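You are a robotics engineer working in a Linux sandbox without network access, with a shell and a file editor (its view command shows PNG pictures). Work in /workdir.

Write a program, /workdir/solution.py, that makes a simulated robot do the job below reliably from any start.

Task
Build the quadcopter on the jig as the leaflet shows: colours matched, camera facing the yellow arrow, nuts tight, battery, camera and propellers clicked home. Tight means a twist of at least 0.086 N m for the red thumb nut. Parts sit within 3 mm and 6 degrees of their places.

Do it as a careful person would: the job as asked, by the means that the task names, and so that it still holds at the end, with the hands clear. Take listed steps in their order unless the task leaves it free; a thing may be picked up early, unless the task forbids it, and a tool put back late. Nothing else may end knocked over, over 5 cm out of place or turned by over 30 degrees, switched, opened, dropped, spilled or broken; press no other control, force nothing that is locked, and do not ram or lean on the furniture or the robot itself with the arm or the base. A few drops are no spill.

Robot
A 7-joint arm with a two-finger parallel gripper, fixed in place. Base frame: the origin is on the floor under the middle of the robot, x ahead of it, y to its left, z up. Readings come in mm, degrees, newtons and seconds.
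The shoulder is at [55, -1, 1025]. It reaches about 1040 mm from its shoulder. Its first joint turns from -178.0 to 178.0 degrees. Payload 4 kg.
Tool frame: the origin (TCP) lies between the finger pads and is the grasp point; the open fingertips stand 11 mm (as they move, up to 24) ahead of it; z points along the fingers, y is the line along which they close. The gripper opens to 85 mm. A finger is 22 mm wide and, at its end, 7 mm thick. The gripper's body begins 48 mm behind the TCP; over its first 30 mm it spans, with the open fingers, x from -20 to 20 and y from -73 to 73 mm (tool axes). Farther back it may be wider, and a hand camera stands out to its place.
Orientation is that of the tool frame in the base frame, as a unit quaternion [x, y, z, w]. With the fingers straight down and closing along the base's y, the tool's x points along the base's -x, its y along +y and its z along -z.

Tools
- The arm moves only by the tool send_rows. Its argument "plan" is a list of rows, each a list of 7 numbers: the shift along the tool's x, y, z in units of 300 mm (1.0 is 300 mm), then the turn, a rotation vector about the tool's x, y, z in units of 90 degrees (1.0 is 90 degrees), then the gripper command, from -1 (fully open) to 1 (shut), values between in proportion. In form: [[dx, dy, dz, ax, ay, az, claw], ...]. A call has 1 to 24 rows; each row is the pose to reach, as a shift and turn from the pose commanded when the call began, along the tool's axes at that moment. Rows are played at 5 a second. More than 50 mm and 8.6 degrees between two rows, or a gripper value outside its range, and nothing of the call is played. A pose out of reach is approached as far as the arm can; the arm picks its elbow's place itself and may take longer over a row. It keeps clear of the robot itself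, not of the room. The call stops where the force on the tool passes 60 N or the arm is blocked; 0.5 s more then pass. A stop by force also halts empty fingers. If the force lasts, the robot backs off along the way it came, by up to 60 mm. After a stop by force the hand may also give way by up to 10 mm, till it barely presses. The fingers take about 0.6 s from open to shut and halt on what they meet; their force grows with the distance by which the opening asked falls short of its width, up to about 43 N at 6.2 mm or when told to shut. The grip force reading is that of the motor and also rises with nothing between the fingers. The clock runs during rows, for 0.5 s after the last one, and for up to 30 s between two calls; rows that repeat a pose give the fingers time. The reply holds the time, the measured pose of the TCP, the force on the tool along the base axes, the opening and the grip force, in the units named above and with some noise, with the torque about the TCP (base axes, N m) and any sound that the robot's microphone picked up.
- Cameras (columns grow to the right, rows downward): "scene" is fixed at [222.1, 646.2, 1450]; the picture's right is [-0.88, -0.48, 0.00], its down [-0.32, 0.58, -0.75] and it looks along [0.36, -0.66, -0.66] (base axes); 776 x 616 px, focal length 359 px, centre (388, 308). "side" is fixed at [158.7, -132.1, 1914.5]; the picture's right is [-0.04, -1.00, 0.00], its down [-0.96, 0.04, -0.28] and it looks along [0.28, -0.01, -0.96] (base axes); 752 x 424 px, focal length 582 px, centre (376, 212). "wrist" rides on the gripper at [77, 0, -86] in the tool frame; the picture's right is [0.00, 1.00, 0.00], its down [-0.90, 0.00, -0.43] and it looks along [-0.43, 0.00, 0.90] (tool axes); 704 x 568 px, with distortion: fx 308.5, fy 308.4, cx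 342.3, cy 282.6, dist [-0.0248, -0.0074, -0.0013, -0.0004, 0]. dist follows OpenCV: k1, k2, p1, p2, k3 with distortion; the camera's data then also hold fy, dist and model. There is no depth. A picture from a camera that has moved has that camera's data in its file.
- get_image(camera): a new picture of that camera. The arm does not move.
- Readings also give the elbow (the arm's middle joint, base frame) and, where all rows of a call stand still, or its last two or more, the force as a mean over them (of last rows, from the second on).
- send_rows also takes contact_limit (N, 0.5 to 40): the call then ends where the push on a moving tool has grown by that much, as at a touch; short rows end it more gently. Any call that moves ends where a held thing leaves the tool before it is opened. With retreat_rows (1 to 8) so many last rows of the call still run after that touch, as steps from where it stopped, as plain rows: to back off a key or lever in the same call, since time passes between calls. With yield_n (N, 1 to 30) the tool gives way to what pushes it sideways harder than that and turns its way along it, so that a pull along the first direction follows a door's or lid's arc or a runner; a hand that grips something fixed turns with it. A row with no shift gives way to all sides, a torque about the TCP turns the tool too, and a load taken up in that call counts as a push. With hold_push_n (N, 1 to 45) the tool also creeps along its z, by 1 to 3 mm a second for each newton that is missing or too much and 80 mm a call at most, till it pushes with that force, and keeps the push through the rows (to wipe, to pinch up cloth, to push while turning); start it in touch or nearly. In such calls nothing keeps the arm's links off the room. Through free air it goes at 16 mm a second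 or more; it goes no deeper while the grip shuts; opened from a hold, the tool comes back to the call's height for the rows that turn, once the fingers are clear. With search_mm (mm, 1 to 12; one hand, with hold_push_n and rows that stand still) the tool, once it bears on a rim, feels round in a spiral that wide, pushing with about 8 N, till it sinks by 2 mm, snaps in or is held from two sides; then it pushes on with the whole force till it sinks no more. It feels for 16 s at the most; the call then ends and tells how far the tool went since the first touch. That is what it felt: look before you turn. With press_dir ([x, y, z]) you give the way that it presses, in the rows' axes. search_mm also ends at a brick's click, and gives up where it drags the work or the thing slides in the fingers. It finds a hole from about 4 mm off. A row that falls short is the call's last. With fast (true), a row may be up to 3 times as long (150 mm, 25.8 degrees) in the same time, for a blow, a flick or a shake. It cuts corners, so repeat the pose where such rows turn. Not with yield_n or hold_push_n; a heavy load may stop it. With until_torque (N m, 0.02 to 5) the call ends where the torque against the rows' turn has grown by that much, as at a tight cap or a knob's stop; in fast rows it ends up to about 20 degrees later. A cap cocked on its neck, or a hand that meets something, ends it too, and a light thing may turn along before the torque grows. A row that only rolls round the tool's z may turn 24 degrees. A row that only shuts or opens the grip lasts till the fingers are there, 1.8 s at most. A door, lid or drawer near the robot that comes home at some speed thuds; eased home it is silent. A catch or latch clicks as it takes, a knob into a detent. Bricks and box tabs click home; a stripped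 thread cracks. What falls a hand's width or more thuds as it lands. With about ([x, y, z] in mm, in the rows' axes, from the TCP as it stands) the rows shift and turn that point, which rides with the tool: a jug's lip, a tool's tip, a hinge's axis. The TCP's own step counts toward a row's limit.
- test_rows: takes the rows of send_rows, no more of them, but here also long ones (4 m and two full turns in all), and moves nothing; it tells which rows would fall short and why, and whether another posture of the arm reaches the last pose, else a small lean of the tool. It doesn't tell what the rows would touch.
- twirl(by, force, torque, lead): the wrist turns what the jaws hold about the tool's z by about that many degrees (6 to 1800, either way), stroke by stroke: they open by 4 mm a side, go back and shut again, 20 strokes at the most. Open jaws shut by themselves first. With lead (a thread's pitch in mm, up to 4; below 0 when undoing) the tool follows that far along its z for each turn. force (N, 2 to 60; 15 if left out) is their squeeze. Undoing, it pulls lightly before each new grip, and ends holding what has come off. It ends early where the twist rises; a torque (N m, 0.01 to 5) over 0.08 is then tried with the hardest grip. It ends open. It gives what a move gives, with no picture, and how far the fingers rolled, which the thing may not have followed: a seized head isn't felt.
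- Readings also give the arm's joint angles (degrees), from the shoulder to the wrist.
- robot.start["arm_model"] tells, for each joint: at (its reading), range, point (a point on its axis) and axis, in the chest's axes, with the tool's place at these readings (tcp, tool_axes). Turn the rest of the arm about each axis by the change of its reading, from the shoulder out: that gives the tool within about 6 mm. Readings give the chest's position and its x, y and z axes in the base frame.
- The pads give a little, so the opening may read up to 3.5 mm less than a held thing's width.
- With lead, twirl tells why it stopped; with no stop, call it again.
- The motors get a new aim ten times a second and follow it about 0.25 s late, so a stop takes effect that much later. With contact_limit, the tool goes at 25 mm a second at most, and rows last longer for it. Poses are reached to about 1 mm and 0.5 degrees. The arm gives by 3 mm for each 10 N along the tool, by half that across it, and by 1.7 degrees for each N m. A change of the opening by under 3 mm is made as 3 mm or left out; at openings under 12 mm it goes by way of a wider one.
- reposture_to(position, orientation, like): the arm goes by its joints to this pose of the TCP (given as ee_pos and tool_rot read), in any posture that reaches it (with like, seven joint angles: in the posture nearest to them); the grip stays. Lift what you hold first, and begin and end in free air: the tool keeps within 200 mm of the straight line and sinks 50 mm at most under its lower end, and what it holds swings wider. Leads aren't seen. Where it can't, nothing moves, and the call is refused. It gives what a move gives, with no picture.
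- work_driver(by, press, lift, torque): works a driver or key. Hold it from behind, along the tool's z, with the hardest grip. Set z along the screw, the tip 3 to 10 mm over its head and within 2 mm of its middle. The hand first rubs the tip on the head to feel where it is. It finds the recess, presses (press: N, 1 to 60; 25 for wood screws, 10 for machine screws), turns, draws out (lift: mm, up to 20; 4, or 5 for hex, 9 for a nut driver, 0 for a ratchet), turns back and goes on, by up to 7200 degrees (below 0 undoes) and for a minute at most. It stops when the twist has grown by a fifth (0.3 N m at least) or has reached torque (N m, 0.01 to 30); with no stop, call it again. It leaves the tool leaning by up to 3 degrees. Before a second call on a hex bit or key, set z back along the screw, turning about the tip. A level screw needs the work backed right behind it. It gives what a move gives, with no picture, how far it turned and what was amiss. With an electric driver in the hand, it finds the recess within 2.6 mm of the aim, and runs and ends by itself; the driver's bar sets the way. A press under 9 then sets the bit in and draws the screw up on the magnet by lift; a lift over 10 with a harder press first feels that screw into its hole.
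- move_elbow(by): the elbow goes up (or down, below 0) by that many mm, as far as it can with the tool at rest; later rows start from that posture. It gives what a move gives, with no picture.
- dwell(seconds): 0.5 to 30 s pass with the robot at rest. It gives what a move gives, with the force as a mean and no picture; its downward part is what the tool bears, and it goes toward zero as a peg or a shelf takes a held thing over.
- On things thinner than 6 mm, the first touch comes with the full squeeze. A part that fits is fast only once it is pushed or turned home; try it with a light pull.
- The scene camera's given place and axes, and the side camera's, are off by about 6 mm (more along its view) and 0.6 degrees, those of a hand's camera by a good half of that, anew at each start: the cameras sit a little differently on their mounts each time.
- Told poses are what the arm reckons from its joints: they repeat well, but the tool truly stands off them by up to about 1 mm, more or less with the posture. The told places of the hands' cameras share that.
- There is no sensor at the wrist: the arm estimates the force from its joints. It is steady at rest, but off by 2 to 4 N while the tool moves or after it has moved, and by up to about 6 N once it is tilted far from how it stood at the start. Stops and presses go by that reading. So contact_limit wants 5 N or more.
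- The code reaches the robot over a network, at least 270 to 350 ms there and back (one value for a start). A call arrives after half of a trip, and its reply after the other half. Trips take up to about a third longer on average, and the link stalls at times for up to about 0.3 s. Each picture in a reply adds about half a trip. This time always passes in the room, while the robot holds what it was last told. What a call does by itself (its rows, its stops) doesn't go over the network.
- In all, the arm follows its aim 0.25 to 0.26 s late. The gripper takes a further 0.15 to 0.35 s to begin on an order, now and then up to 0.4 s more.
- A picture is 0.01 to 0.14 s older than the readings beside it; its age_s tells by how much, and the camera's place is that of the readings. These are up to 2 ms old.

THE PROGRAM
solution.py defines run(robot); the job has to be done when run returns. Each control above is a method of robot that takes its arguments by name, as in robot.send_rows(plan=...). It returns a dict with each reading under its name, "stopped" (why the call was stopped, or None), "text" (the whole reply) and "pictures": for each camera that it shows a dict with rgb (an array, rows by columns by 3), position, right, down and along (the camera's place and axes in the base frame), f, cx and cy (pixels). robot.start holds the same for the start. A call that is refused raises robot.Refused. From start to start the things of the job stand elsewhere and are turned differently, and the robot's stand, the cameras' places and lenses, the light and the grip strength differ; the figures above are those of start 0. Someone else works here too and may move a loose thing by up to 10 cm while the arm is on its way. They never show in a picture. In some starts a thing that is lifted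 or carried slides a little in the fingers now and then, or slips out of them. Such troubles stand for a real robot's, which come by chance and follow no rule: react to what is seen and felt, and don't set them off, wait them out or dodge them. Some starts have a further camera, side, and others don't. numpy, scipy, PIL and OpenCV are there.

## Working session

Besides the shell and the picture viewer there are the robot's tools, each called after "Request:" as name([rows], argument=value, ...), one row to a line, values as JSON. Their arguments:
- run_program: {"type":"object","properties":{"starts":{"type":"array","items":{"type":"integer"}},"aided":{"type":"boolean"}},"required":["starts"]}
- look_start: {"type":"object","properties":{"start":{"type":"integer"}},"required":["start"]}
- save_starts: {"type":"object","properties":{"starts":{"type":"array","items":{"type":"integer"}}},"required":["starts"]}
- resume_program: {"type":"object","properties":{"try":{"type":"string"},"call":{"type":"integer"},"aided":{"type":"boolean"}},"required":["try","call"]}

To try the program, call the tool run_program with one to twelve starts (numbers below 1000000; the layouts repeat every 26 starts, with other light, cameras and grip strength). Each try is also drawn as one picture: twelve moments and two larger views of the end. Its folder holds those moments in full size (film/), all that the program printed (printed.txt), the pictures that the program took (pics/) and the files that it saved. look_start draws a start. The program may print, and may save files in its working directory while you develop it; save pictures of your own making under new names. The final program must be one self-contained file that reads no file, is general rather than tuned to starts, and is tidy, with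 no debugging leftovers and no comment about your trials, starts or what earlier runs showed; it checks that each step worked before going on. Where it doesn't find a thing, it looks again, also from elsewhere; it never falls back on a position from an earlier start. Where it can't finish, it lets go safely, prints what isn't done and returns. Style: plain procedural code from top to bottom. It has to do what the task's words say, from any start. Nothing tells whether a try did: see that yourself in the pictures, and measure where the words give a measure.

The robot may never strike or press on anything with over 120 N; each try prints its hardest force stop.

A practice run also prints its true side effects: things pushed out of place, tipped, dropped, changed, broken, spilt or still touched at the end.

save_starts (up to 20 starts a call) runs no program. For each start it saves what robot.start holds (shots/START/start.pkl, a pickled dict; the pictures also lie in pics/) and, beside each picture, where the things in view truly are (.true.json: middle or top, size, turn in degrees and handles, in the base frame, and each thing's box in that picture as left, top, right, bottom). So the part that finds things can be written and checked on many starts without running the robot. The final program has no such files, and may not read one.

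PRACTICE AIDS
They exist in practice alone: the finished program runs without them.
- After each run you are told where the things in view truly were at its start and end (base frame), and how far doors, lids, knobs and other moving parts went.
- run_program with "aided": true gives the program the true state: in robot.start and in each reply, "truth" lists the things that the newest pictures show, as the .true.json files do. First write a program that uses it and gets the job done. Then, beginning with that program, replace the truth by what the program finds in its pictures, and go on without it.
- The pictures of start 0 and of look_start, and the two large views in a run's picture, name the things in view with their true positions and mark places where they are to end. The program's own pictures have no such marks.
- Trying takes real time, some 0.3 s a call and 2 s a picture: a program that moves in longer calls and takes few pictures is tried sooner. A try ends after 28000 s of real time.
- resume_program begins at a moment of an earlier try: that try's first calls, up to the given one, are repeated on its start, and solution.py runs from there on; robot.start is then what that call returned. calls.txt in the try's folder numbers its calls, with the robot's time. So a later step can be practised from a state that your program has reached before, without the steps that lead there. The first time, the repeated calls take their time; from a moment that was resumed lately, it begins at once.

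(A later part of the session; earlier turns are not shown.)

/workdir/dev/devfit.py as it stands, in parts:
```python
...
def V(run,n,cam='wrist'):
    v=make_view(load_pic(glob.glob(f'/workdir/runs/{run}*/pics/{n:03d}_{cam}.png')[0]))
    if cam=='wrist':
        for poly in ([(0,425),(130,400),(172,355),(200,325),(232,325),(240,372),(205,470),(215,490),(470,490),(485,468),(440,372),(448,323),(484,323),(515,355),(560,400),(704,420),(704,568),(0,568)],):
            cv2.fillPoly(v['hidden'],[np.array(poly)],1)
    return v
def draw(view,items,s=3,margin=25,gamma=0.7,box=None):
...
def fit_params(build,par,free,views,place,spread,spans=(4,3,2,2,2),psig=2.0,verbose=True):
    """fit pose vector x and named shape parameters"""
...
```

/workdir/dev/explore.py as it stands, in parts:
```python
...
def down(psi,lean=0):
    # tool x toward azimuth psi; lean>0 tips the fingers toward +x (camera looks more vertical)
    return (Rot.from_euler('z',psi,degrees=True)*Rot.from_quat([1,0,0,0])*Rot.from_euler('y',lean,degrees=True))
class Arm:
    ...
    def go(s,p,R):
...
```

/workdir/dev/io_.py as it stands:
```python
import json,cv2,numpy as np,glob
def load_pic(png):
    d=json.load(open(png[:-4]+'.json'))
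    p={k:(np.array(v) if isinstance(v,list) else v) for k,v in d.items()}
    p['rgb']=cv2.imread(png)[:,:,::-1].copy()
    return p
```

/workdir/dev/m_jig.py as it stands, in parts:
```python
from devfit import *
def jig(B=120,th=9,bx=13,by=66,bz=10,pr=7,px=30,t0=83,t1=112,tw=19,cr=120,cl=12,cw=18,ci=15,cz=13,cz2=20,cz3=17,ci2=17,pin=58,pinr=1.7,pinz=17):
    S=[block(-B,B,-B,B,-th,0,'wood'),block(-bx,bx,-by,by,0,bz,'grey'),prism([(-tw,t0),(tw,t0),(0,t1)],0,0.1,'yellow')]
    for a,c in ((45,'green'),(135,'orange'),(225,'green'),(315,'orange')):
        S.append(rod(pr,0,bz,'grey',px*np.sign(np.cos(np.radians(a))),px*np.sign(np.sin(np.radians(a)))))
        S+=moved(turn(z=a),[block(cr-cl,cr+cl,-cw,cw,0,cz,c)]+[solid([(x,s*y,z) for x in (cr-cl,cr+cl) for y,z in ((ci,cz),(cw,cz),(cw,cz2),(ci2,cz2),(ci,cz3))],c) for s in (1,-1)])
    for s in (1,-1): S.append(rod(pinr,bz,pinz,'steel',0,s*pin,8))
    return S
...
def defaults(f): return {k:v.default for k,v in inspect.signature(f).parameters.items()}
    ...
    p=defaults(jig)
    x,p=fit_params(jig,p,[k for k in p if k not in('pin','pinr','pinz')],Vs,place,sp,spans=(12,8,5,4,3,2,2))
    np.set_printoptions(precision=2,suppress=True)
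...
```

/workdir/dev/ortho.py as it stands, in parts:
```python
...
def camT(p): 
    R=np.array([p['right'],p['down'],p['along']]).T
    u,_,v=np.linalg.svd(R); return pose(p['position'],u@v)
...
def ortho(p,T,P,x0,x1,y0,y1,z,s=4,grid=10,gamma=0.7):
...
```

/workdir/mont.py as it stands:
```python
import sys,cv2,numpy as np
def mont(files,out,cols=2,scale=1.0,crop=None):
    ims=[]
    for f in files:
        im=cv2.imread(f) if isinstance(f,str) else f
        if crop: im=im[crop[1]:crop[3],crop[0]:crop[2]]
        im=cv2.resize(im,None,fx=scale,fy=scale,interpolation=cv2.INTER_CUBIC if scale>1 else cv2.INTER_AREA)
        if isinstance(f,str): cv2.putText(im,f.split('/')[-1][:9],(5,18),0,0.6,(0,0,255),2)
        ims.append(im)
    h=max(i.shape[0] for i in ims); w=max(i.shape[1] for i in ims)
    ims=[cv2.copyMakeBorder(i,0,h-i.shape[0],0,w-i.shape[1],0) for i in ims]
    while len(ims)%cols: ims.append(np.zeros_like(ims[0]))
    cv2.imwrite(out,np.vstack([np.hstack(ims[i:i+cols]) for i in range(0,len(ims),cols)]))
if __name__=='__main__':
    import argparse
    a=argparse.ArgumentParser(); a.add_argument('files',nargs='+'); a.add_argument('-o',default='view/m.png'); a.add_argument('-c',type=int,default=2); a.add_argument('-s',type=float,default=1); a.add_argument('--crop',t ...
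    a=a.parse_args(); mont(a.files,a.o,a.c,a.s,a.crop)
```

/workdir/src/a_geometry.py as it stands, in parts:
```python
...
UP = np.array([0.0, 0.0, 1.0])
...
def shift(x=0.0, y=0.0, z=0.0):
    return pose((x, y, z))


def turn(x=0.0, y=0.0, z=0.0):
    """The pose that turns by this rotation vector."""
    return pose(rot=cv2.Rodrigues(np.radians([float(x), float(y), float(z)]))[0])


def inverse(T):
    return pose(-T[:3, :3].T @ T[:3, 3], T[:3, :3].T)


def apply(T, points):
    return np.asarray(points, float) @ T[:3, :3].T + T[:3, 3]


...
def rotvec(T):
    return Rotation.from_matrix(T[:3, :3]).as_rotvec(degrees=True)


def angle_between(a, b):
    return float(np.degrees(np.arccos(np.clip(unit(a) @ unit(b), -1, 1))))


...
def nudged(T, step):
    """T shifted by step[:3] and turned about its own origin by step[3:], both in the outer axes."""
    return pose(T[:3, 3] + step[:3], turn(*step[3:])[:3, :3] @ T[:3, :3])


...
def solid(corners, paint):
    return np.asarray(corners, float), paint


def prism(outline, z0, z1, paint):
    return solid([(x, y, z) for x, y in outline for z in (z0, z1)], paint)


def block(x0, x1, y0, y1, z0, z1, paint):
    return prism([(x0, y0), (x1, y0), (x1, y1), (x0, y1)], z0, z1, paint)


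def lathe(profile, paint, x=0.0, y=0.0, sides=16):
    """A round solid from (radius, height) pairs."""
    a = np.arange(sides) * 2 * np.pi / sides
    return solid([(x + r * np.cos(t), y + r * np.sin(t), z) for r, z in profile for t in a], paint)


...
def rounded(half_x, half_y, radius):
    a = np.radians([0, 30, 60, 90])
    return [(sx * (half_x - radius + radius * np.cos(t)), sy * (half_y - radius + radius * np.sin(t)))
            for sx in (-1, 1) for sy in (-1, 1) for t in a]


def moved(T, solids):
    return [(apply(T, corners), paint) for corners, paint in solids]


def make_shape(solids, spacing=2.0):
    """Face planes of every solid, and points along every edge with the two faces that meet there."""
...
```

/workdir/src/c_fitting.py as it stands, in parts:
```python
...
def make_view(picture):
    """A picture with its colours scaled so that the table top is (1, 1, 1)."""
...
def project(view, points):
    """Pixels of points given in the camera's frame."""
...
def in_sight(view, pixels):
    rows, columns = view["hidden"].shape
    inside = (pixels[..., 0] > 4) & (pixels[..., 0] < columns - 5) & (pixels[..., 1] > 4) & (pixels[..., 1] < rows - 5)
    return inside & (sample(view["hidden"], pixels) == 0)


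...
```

View /workdir/view/m.png

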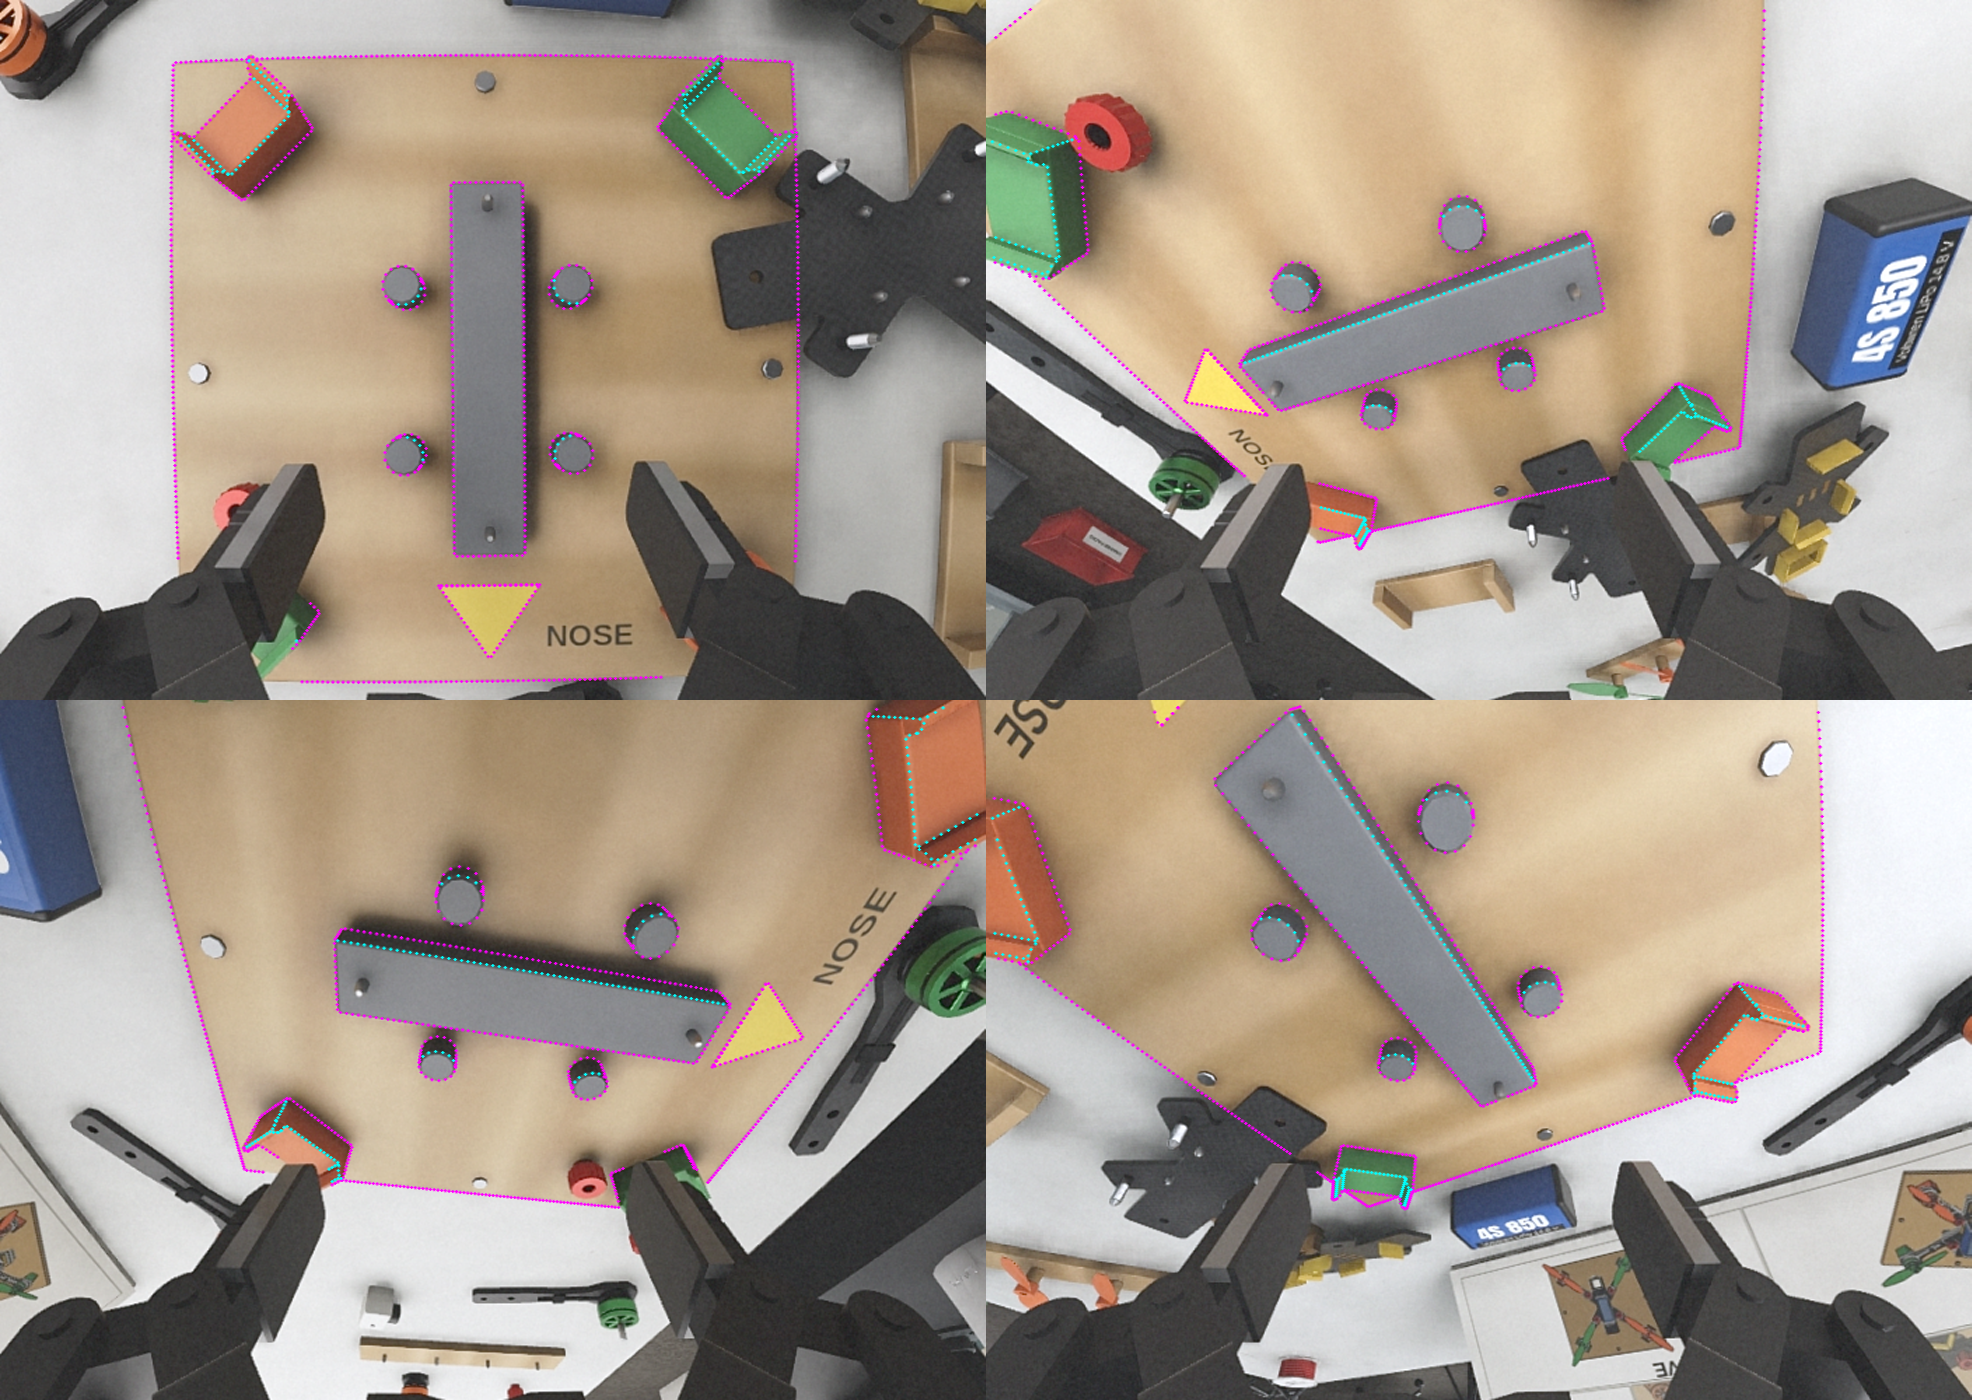

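```bash
cd /workdir; sed -i "s/not in('pin','pinr','pinz')/not in('pin','pinr','pinz','cr','px','th')/; s/B=120,th=9,bx=13/B=119,th=9,bx=12.5/; s/t0=83,t1=112/t0=81.3,t1=110/; s/cl=12,cw=18/cl=9.5,cw=19/" dev/m_jig.py; python3 dev/m_jig.py | (head -3; tail -4); cat > dev/m_common.py <<'E'
from devfit import *
from m_jig import defaults
import ortho as O
np.set_printoptions(precision=2,suppress=True)
M5=np.load('/workdir/dev/mount005.npy')
def C(n,run='005',M=M5):
    v=V(run,n); v['pose']=v['told']@M; return v
def orth(n,P,x0,x1,y0,y1,z,s=5,grid=10,run='005',M=M5,gamma=0.6):
    p=load_pic(glob.glob(f'/workdir/runs/{run}*/pics/{n:03d}_wrist.png')[0])
    return O.ortho(p,O.camT(p)@M,P,x0,x1,y0,y1,z,s,grid,gamma)
def fitp(build,ids,T0,sp,free=None,fixed=(),spans=(8,5,4,3,2,2),par=None,out='view/m.png',size=480,cols=4,run='005',M=M5,psig=2.0):
    Vs=[C(n,run,M) for n in ids]
    place=lambda x,k: inverse(nudged(Vs[k]['pose'],np.r_[x[6+3*k:9+3*k],0,0,0]))@nudged(T0,x[:6])
    p={**defaults(build),**(par or {})}
    x,p=fit_params(build,p,[k for k in (p if free is None else free) if k not in fixed],Vs,place,list(sp)+[.2]*3*len(ids),spans=spans,psig=psig)
    T=nudged(T0,x[:6]); print(T[:3,3],rotvec(T),'tilt',angle_between(T[:3,2],UP))
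    sh=make_shape(build(**p))
    ims=[draw(Vs[k],[(sh,place(x,k))],size,margin=12,gamma=0.55) for k in range(len(ids))]
    if out: mont(ims,out,cols)
    return T,p,ims
E
cat > dev/m_plate.py <<'E'
from m_common import *
def star(bw,bl,br,lw,ll,lr,z0,z1):
    return [prism(rounded(bw,bl,br),z0,z1,'black')]+[moved(turn(z=a),[prism(rounded(ll,lw,lr),z0,z1,'black')])[0] for a in (45,135)]
def plate(bw=19,bl=70,br=4,lw=10.5,ll=55,lr=4,th=3):
    return star(bw,bl,br,lw,ll,lr,0,th)
if __name__=='__main__':
    T,p,_=fitp(plate,[98,104,110,115],shift(504,-300,755)@turn(z=10),[5,5,5,5,5,3],free=[],spans=(14,12,8,5),out=None)
    T,p,_=fitp(plate,[98,104,110,115],T,[5,5,5,5,5,3],out=None)
    np.save('dev/plate005.npy',T)
    D,p,_=fitp(plate,[121,127,133,139],shift(616,-322,752)@turn(x=-17),[5,5,5,8,8,3],free=[],spans=(20,14,12,8,5),par=p,out=None)
    D,p,_=fitp(plate,[121,127,133,139],D,[5,5,5,5,5,3],par=p,out=None)
    np.save('dev/deck005.npy',D)
    A=shift(379,98,740)@turn(z=-169)
    a=np.hstack([orth(98,T,-50,50,-75,75,3),orth(127,D,-50,50,-75,75,3),orth(127,D,-50,50,-75,75,12)])
    b=np.hstack([orth(80,A,-75,75,-25,25,5),orth(86,A,-75,75,-25,25,5)])
    cv2.imwrite('view/m.png',np.vstack([a,b]))
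E
python3 dev/m_plate.py
```

```text
support 0.87 rms 0.39 B=119.07(0.05) bx=12.54(0.03) by=65.94(0.05) bz=10.05(0.08) pr=6.94(0.02) t0=81.23(0.05) t1=110.03(0.18) tw=19.22(0.10) cl=9.56(0.04) cw=18.83(0.03) ci=14.92(0.08) cz=13.55(0.10) cz2=20.12(0.12) cz3=16.38(0.31) ci2=17.13(0.23)
[[ 1.91 -0.36 -0.15  0.02  0.02 -0.42]
 [ 0.76  1.11  1.99 -0.42  0.32  0.38]
support 0.42 rms 0.46 
[ 505.87 -300.35  751.64] [-5.75  0.81  9.95] tilt 5.801745490154999
support 0.70 rms 0.28 bw=18.04(0.05) bl=70.03(0.14) br=4.03(0.29) lw=10.02(0.04) ll=53.00(0.10) lr=4.01(0.16) th=3.03(0.17)
[ 504.95 -300.54  754.76] [-4.98 -0.44  9.98] tilt 4.996429407368688
support 0.65 rms 0.28 
[ 615.53 -321.04  752.11] [ 0.04 16.61 -0.41] tilt 16.605257276362856
support 0.67 rms 0.28 bw=18.03(0.06) bl=69.98(0.17) br=4.13(0.28) lw=10.02(0.04) ll=53.00(0.12) lr=4.06(0.15) th=2.98(0.11)
[ 615.53 -321.03  752.2 ] [ 0.04 16.6  -0.42] tilt 16.599335731360274
```

View /workdir/view/m.png

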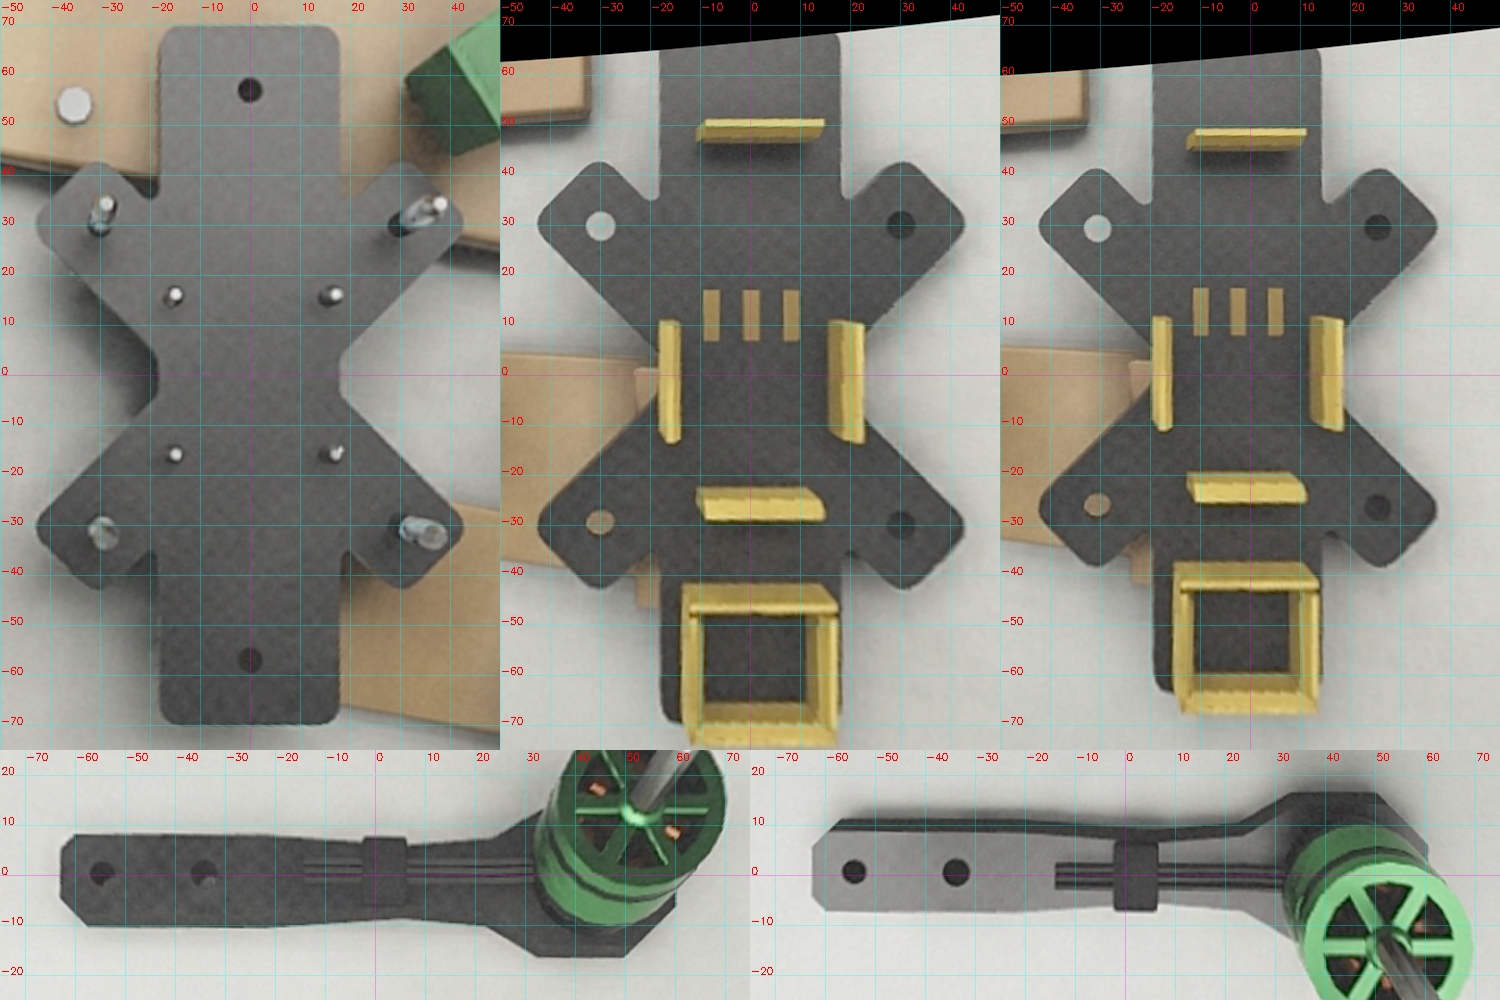

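```bash
cd /workdir; cat > dev/m_parts.py <<'E'
from m_common import *
from m_plate import star
def sym(pts): return [(x,s*y) for x,y in pts for s in (1,-1)]
def arm(x0=-62.5,x1=-59.5,y0=5,w=8,x2=-20,x3=4,w3=6.3,x4=24,w4=7,x5=33,w5=14,x6=50,x7=60,w7=6,th=5,mx=45,mr=14,mz0=8,mz1=21.5,s0=-2,s1=6,sw=6.8,sz=7,h1=-54.5,h2=-34,r1=2.3,r2=2.7,br=12,sr=2.5,c='green'):
    return [prism(sym([(x0,y0),(x1,w),(x2,w),(x3,w3)]),0,th,'black'),prism(sym([(x3,w3),(x4,w4)]),0,th,'black'),prism(sym([(x4,w4),(x5,w5),(x6,w5),(x7,w7)]),0,th,'black'),
      block(s0,s1,-sw,sw,0.01,sz,'black'),rod(br,th,mz0,'black',mx),rod(mr,mz0,mz1,c,mx,sides=24),lathe([(sr,mz1),(sr,35),(sr-.7,36)],'steel',mx,sides=8),rod(r1,4,th+.02,'hole',h1),rod(r2,4,th+.02,'hole',h2)]
def wall(a,b,c,t,t2,zc,zt): return solid([(x,y,z) for x in (a,b) for y,z in ((c,3),(c+t,3),(c+t,zt),(c+t-t2,zt),(c,zc))],'yellow')
def deck(bx=15.5,by=34.5,bc=-12,l1=12,l2=12,sc=1,t=3,t2=0.8,zc=8,zt=11,cy=55,ci=10.4,ct=3,ct2=.8,czc=8,czt=12,hx=30,hr=2.9):
    S=star(18,70,4,10,53,4,0,3)
    for a in (0,180): S+=moved(shift(0,bc)@turn(z=a),[wall(-l1,l1,by,t,t2,zc,zt)])
    for a in (90,270): S+=moved(shift(0,sc)@turn(z=a),[wall(-l2,l2,bx,t,t2,zc,zt)])
    for a in (0,90,180,270): S+=moved(shift(0,cy)@turn(z=a),[wall(-ci-ct,ci+ct,ci,ct,ct2,czc,czt)])
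    return S+[rod(hr,2,3.02,'hole',a*hx,b*hx) for a in (1,-1) for b in (1,-1)]
def plate(hy=57,hr=2.5,sx=30,sr=2.5,sz=17,st=1.2,px=15.5,pr=2,pz=6,pz2=8,pt=1):
    S=star(18,70,4,10,53,4,0,3)+[rod(hr,2,3.02,'hole',0,b*hy) for b in (1,-1)]
    for a in (1,-1):
        for b in (1,-1): S+=[lathe([(sr,3),(sr,sz),(st,20)],'x',a*sx,b*sx,8),lathe([(pr,3),(pr,pz),(pt,pz2)],'x',a*px,b*px,8)]
    return S
def rbox(hx,y0,y1,z0,z1,r,paint):
    return solid([(x,y,z+(z0+z1)/2) for x,z in rounded(hx,(z1-z0)/2,r) for y in (y0,y1)],paint)
def pillow(x0,x1,y0,y1,z0,z1,r,paint):
    k=r*0.6
    return solid([(x+sx*k*(i!=0),y+sy*k*(i!=1),z+sz*k*(i!=2)) for x,sx in ((x0,1),(x1,-1)) for y,sy in ((y0,1),(y1,-1)) for z,sz in ((z0,1),(z1,-1)) for i in range(3)],paint)
def battery(hx=14.7,h=26.4,y0=-32,y1=30,r=2.5,cx=15,ch=26.8,cr=2):
    return [rbox(hx,y0,y1,0.2,h,r,'blue'),pillow(-cx,cx,y1,34,0,ch,cr,'black'),pillow(-cx,cx,-34,y0,0,ch,cr*.7,'black')]
def camera(hx=10,hy=10,h=29,r=1.5,lr=6.8,lz=20,ly=18):
    return [pillow(-hx,hx,-hy,hy,0,h,r,'white')]+moved(shift(z=lz)@turn(x=-90),[rod(lr,hy,ly,'black')])
def nut(r=8.7,z0=3.5,cr=5.5,hr=3,h=14):
    return [rod(cr,0,z0,'red'),rod(r,z0,h,'red',sides=20),rod(hr,13,h+.02,'black')]
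def prop(hr=7,h=8,w0=4,w1=7.5,w2=8.7,w3=7,w4=3.3,pitch=10,zc=4,r3=3,c='orange',sgn=1):
    S=[rod(hr,0,h,c),rod(r3,7,h+.02,'hole')]
    for a in (0,180): S+=moved(shift(z=zc)@turn(z=a)@turn(x=sgn*pitch),[prism(sym([(5,w0),(18,w1),(33,w2),(48,w3),(63.5,w4)]),-.5,.5,c)])
    return S
if __name__=='__main__':
    I=[]
    print('arm'); T,p,im=fitp(arm,[80,86,92],shift(379,98,740)@turn(z=-169),[3,3,.1,.02,.02,2],fixed=('c','sr','x0'),out=None); I+=im
    print('deck'); T,p,im=fitp(deck,[121,127,133,139],np.load('dev/deck005.npy')@turn(z=180),[.3]*6,spans=(4,3,2,2),out=None); I+=im[1:3]
    print('plate'); T,p,im=fitp(plate,[98,104,110,115],np.load('dev/plate005.npy'),[.3]*6,spans=(3,2,2),out=None); I+=im[2:3]
    print('battery'); T,p,im=fitp(battery,[156,162,168],shift(618,-187,740)@turn(z=-4),[3,3,.1,.02,.02,2],out=None); I+=im[::2]
    print('camera'); T,p,im=fitp(camera,[56,62,68,74],shift(506,124,750.5)@turn(z=80)@turn(y=90)@shift(0,-4.5,-14.5),[3,3,.1,.02,.02,5],out=None,spans=(10,8,5,3,2,2)); I+=im[1:4]
    print('nut'); T,p,im=fitp(nut,[174,179],shift(355,332,740),[3,3,.1,.02,.02,.1],out=None); I+=im[1:]
    print('prop'); T,p,im=fitp(prop,[145,150],shift(525,-561,760)@turn(z=-56),[2,2,.1,.02,.02,2],out=None,fixed=('c','sgn'),par={'pitch':0.1},psig=5); I+=im
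    T,p,im=fitp(prop,[145,150],shift(479,-596,760)@turn(z=-49),[2,2,.1,.02,.02,2],out=None,fixed=('c','sgn'),par={'c':'green','pitch':0.1},psig=5); I+=im[1:]
    mont(I,'view/m.png',4)
E
python3 dev/m_parts.py
```

```text
arm
support 0.83 rms 0.26 x1=-59.45(0.25) y0=5.09(0.24) w=8.05(0.05) x2=-21.03(1.16) x3=5.22(1.10) w3=5.98(0.11) x4=23.82(0.41) w4=7.48(0.14) x5=34.88(0.33) w5=13.99(0.08) x6=52.84(0.26) x7=60.87(0.31) w7=6.05(0.27) th=4.93(0.13) mx=43.94(0.19) mr=13.98(0.04) mz0=12.28(0.19) mz1=23.37(0.14) s0=-1.94(0.31) s1=6.68(0.27) sw=6.43(0.11) sz=6.77(0.26) h1=-54.06(0.28) h2=-33.57(0.25) r1=2.50(0.19) r2=2.81(0.15) br=8.88(0.32)
[379.51  97.81 739.99] [  -0.      0.   -169.27] tilt 0.0013272512034908045
deck
support 0.72 rms 0.32 bx=15.47(0.08) by=34.49(0.07) bc=-12.02(0.05) l1=11.01(0.08) l2=11.02(0.06) sc=-0.03(0.07) t=2.84(0.08) t2=1.20(0.17) zc=9.84(0.29) zt=12.07(0.09) cy=55.23(0.08) ci=10.81(0.31) ct=2.85(0.32) ct2=1.70(0.16) czc=8.41(0.90) czt=10.72(0.13) hx=30.00(0.07) hr=2.95(0.07)
[ 615.52 -321.03  752.16] [ 25.87  -0.1  177.71] tilt 16.56737700767785
plate
support 0.74 rms 0.34 hy=56.97(0.20) hr=2.52(0.15) sx=29.98(0.04) sr=2.53(0.06) sz=16.70(0.55) st=1.27(0.10) px=15.57(0.06) pr=2.09(0.12) pz=4.49(0.68) pz2=7.55(0.18) pt=0.97(0.08)
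[ 504.94 -300.54  754.82] [-4.98 -0.46  9.99] tilt 4.998758532079978
battery
support 0.85 rms 0.30 hx=14.69(0.06) h=26.19(0.20) y0=-30.50(0.10) y1=30.31(0.07) r=1.86(0.27) cx=14.63(0.10) ch=26.00(0.27) cr=2.31(0.36)
[ 618.71 -186.45  740.01] [-0.    0.   -3.96] tilt 0.0004474881719742491
camera
support 0.82 rms 0.34 hx=10.01(0.20) hy=9.90(0.05) h=28.70(0.16) r=2.06(0.33) lr=6.57(0.09) lz=19.51(0.15) ly=18.30(0.10)
[508.6  109.84 750.48] [-61.65  73.84  61.65] tilt 90.00000277735491
nut
support 0.62 rms 0.43 r=8.79(0.08) z0=4.27(0.51) cr=5.50(2.00) hr=2.82(0.35) h=12.16(0.41)
[355.96 332.21 740.  ] [-0.  0.  0.] tilt 9.349893455186324e-05
prop
support 0.85 rms 0.39 hr=7.08(0.08) h=6.93(0.37) w0=5.23(0.18) w1=7.91(0.13) w2=9.06(0.11) w3=7.38(0.08) w4=4.02(0.13) pitch=-12.12(1.24) zc=3.11(0.30) r3=2.71(0.13)
[ 526.16 -560.05  760.  ] [  0.     0.   -56.92] tilt 0.001966481476859882
support 0.81 rms 0.43 hr=7.13(0.09) h=7.11(0.39) w0=5.67(0.15) w1=8.43(0.09) w2=9.42(0.09) w3=7.45(0.12) w4=3.80(0.20) pitch=14.21(0.76) zc=2.92(0.32) r3=2.74(0.13)
[ 480.04 -595.39  759.99] [  0.     0.   -47.26] tilt 0.00037299747637439384
```

View /workdir/view/m.png

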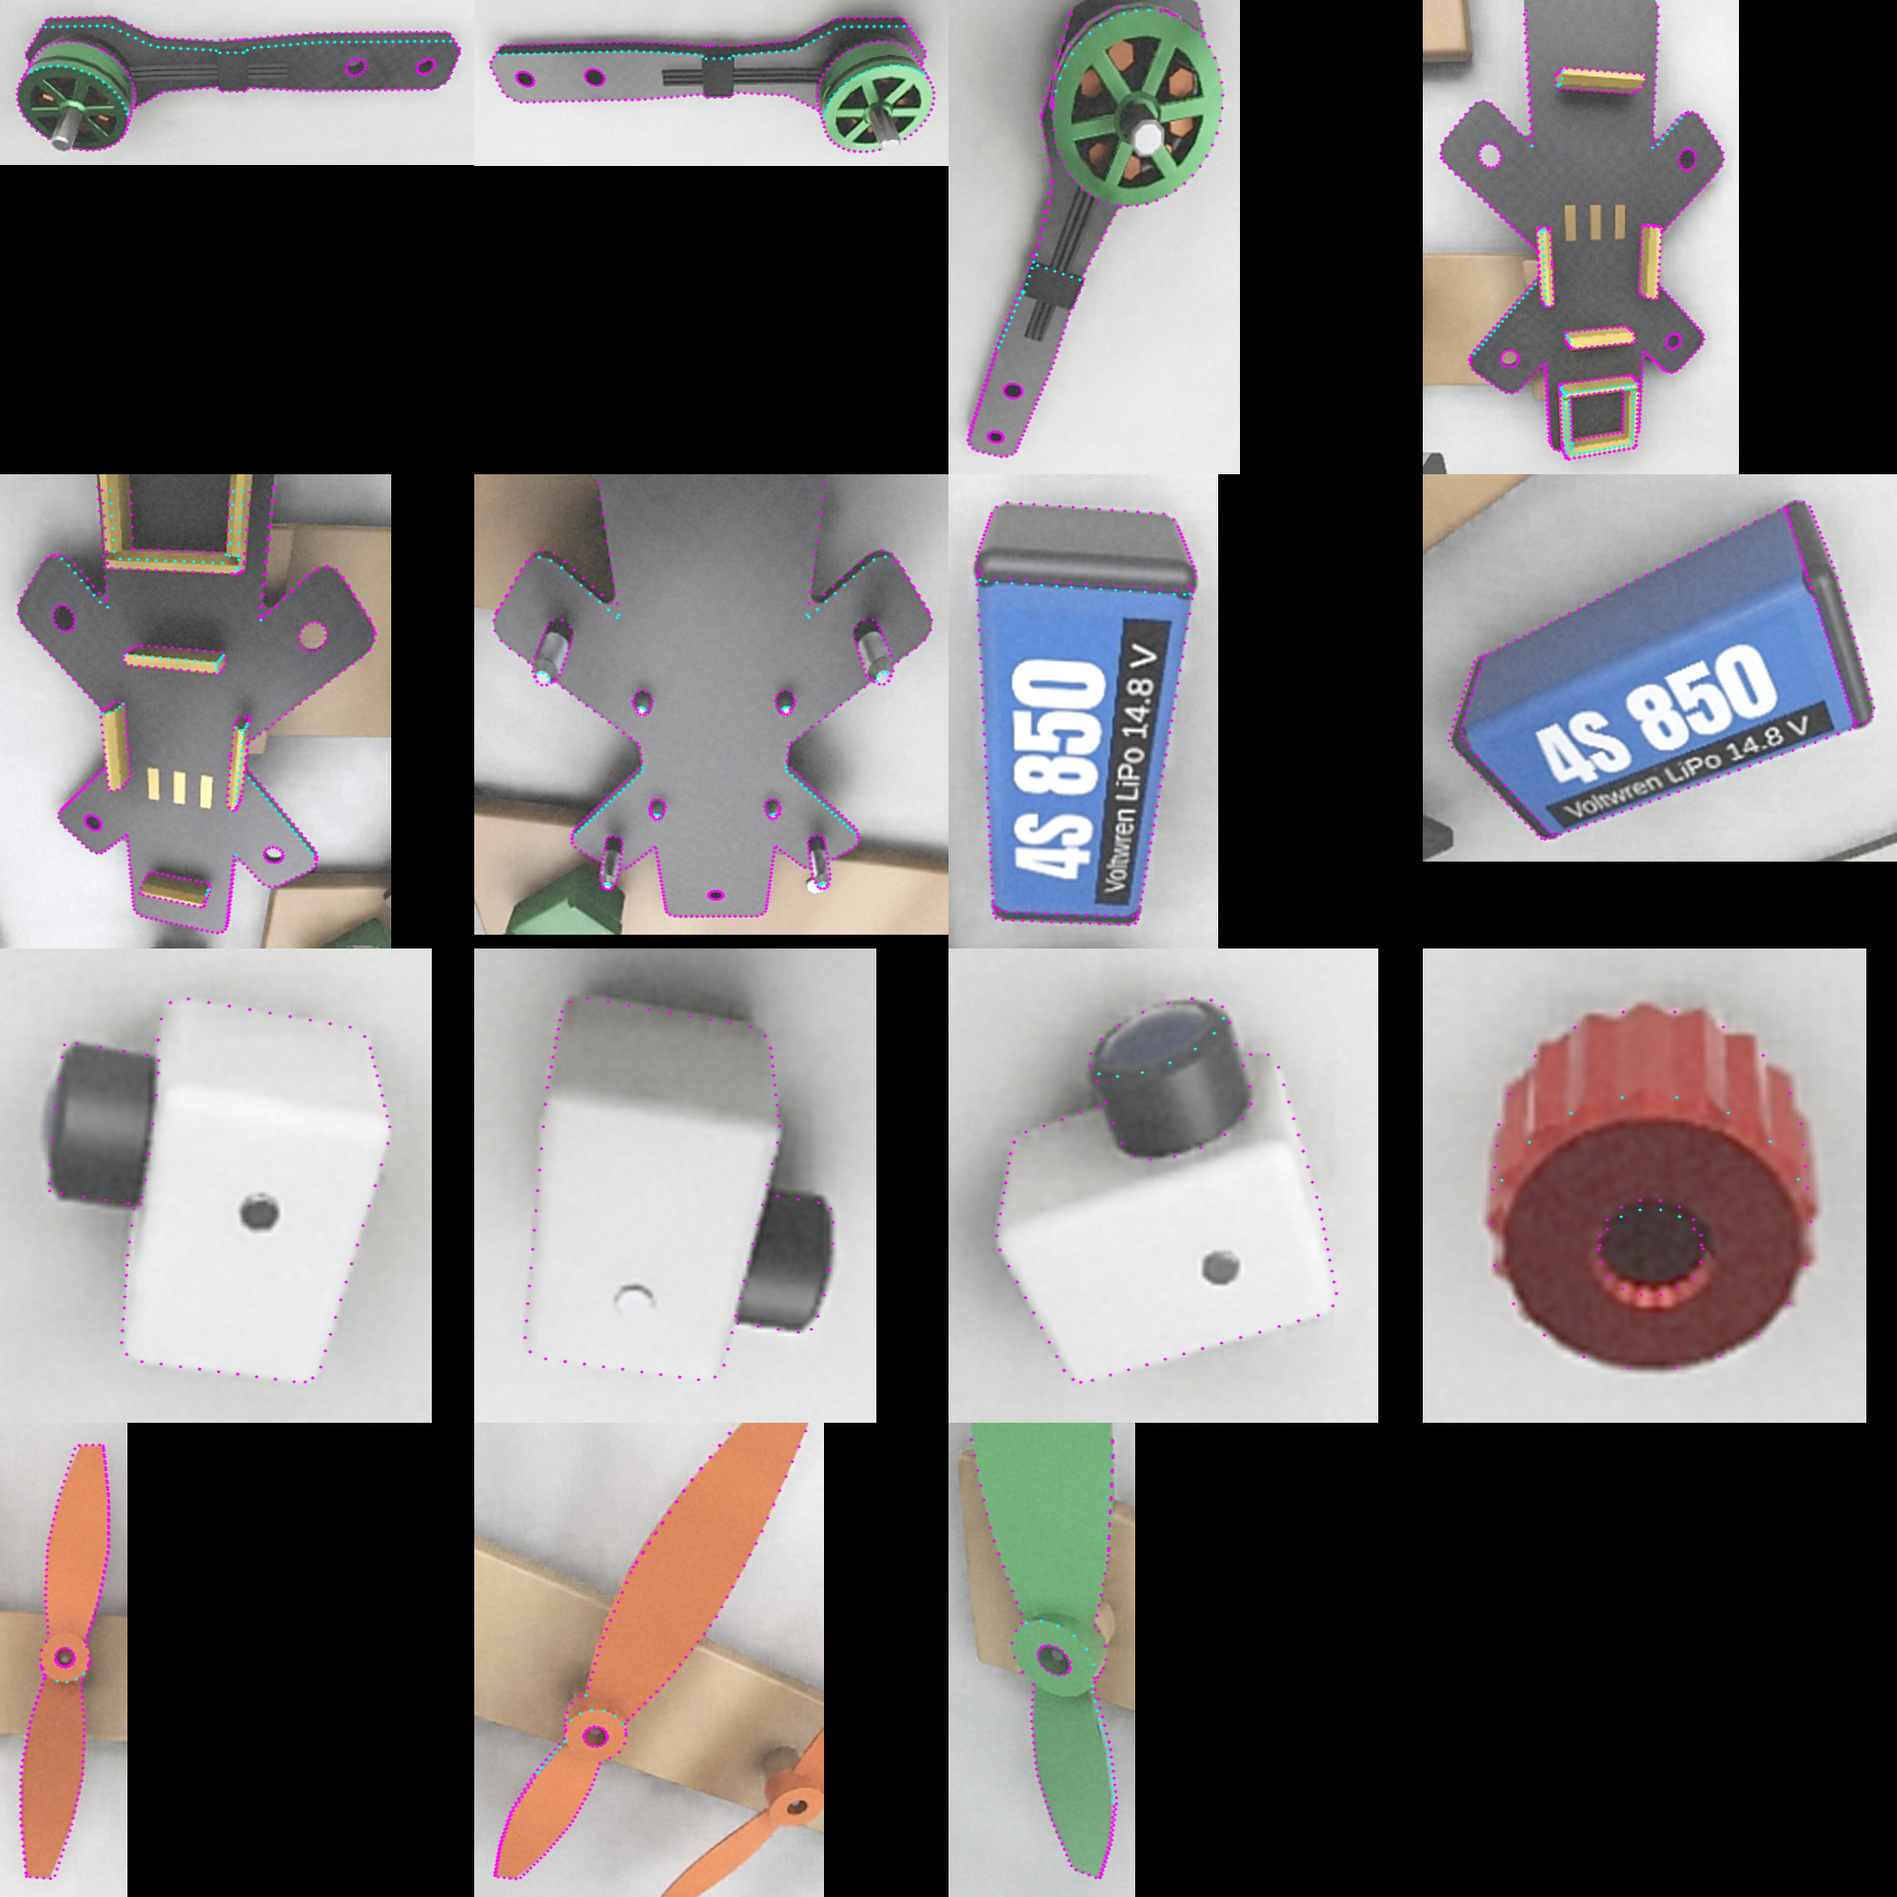

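```bash
cd /workdir; python3 - <<'E'
import sys; sys.path[:0]=['/workdir/dev']
from devfit import *
I=[]
for s in range(26):
    sc=load_pic(f'shots/{s}/pics/000_scene.png'); sd=load_pic(f'shots/{s}/pics/000_side.png')
    for a,b in ((sd,sc),(sc,sd)):
        v=make_view(a); c=apply(inverse(v['told']),b['position']); u=project(v,c)
        if c[2]>0 and in_sight(v,u[None])[0]:
            im=a['rgb'][:,:,::-1].copy(); cv2.circle(im,tuple(u.astype(int)),12,(0,0,255),1); I.append(cv2.resize(im,(600,340))); print(s,u)
mont(I[:6],'view/m.png',3)
E
cat > solution.py <<'E'
import sys; sys.path.insert(0,'/workdir/dev')
from explore import *
import explore, builtins
def run(robot):
    log=open('log.txt','w'); explore.print=lambda *a: builtins.print(*a,file=log,flush=True)
    a=Arm(robot)
    azs=[-45,-12,21,54,87]
    if a.p[1]>0: azs=azs[::-1]
    for az in azs:
        a.go(np.array([60+470*np.cos(np.radians(az)),470*np.sin(np.radians(az)),1060]),down(az,25))
        robot.get_image(camera='wrist')
E
```

```text
2 [ 98.30666417 390.05911348]
4 [142.22571202 257.50693413]
6 [ 63.40975229 133.84396446]
8 [ 47.48981764 102.05193427]
10 [93.21322245 25.20720931]
13 [732.12053408 132.94850699]
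19 [95.13404893 70.52843142]
23 [158.65276252 207.26306953]
```

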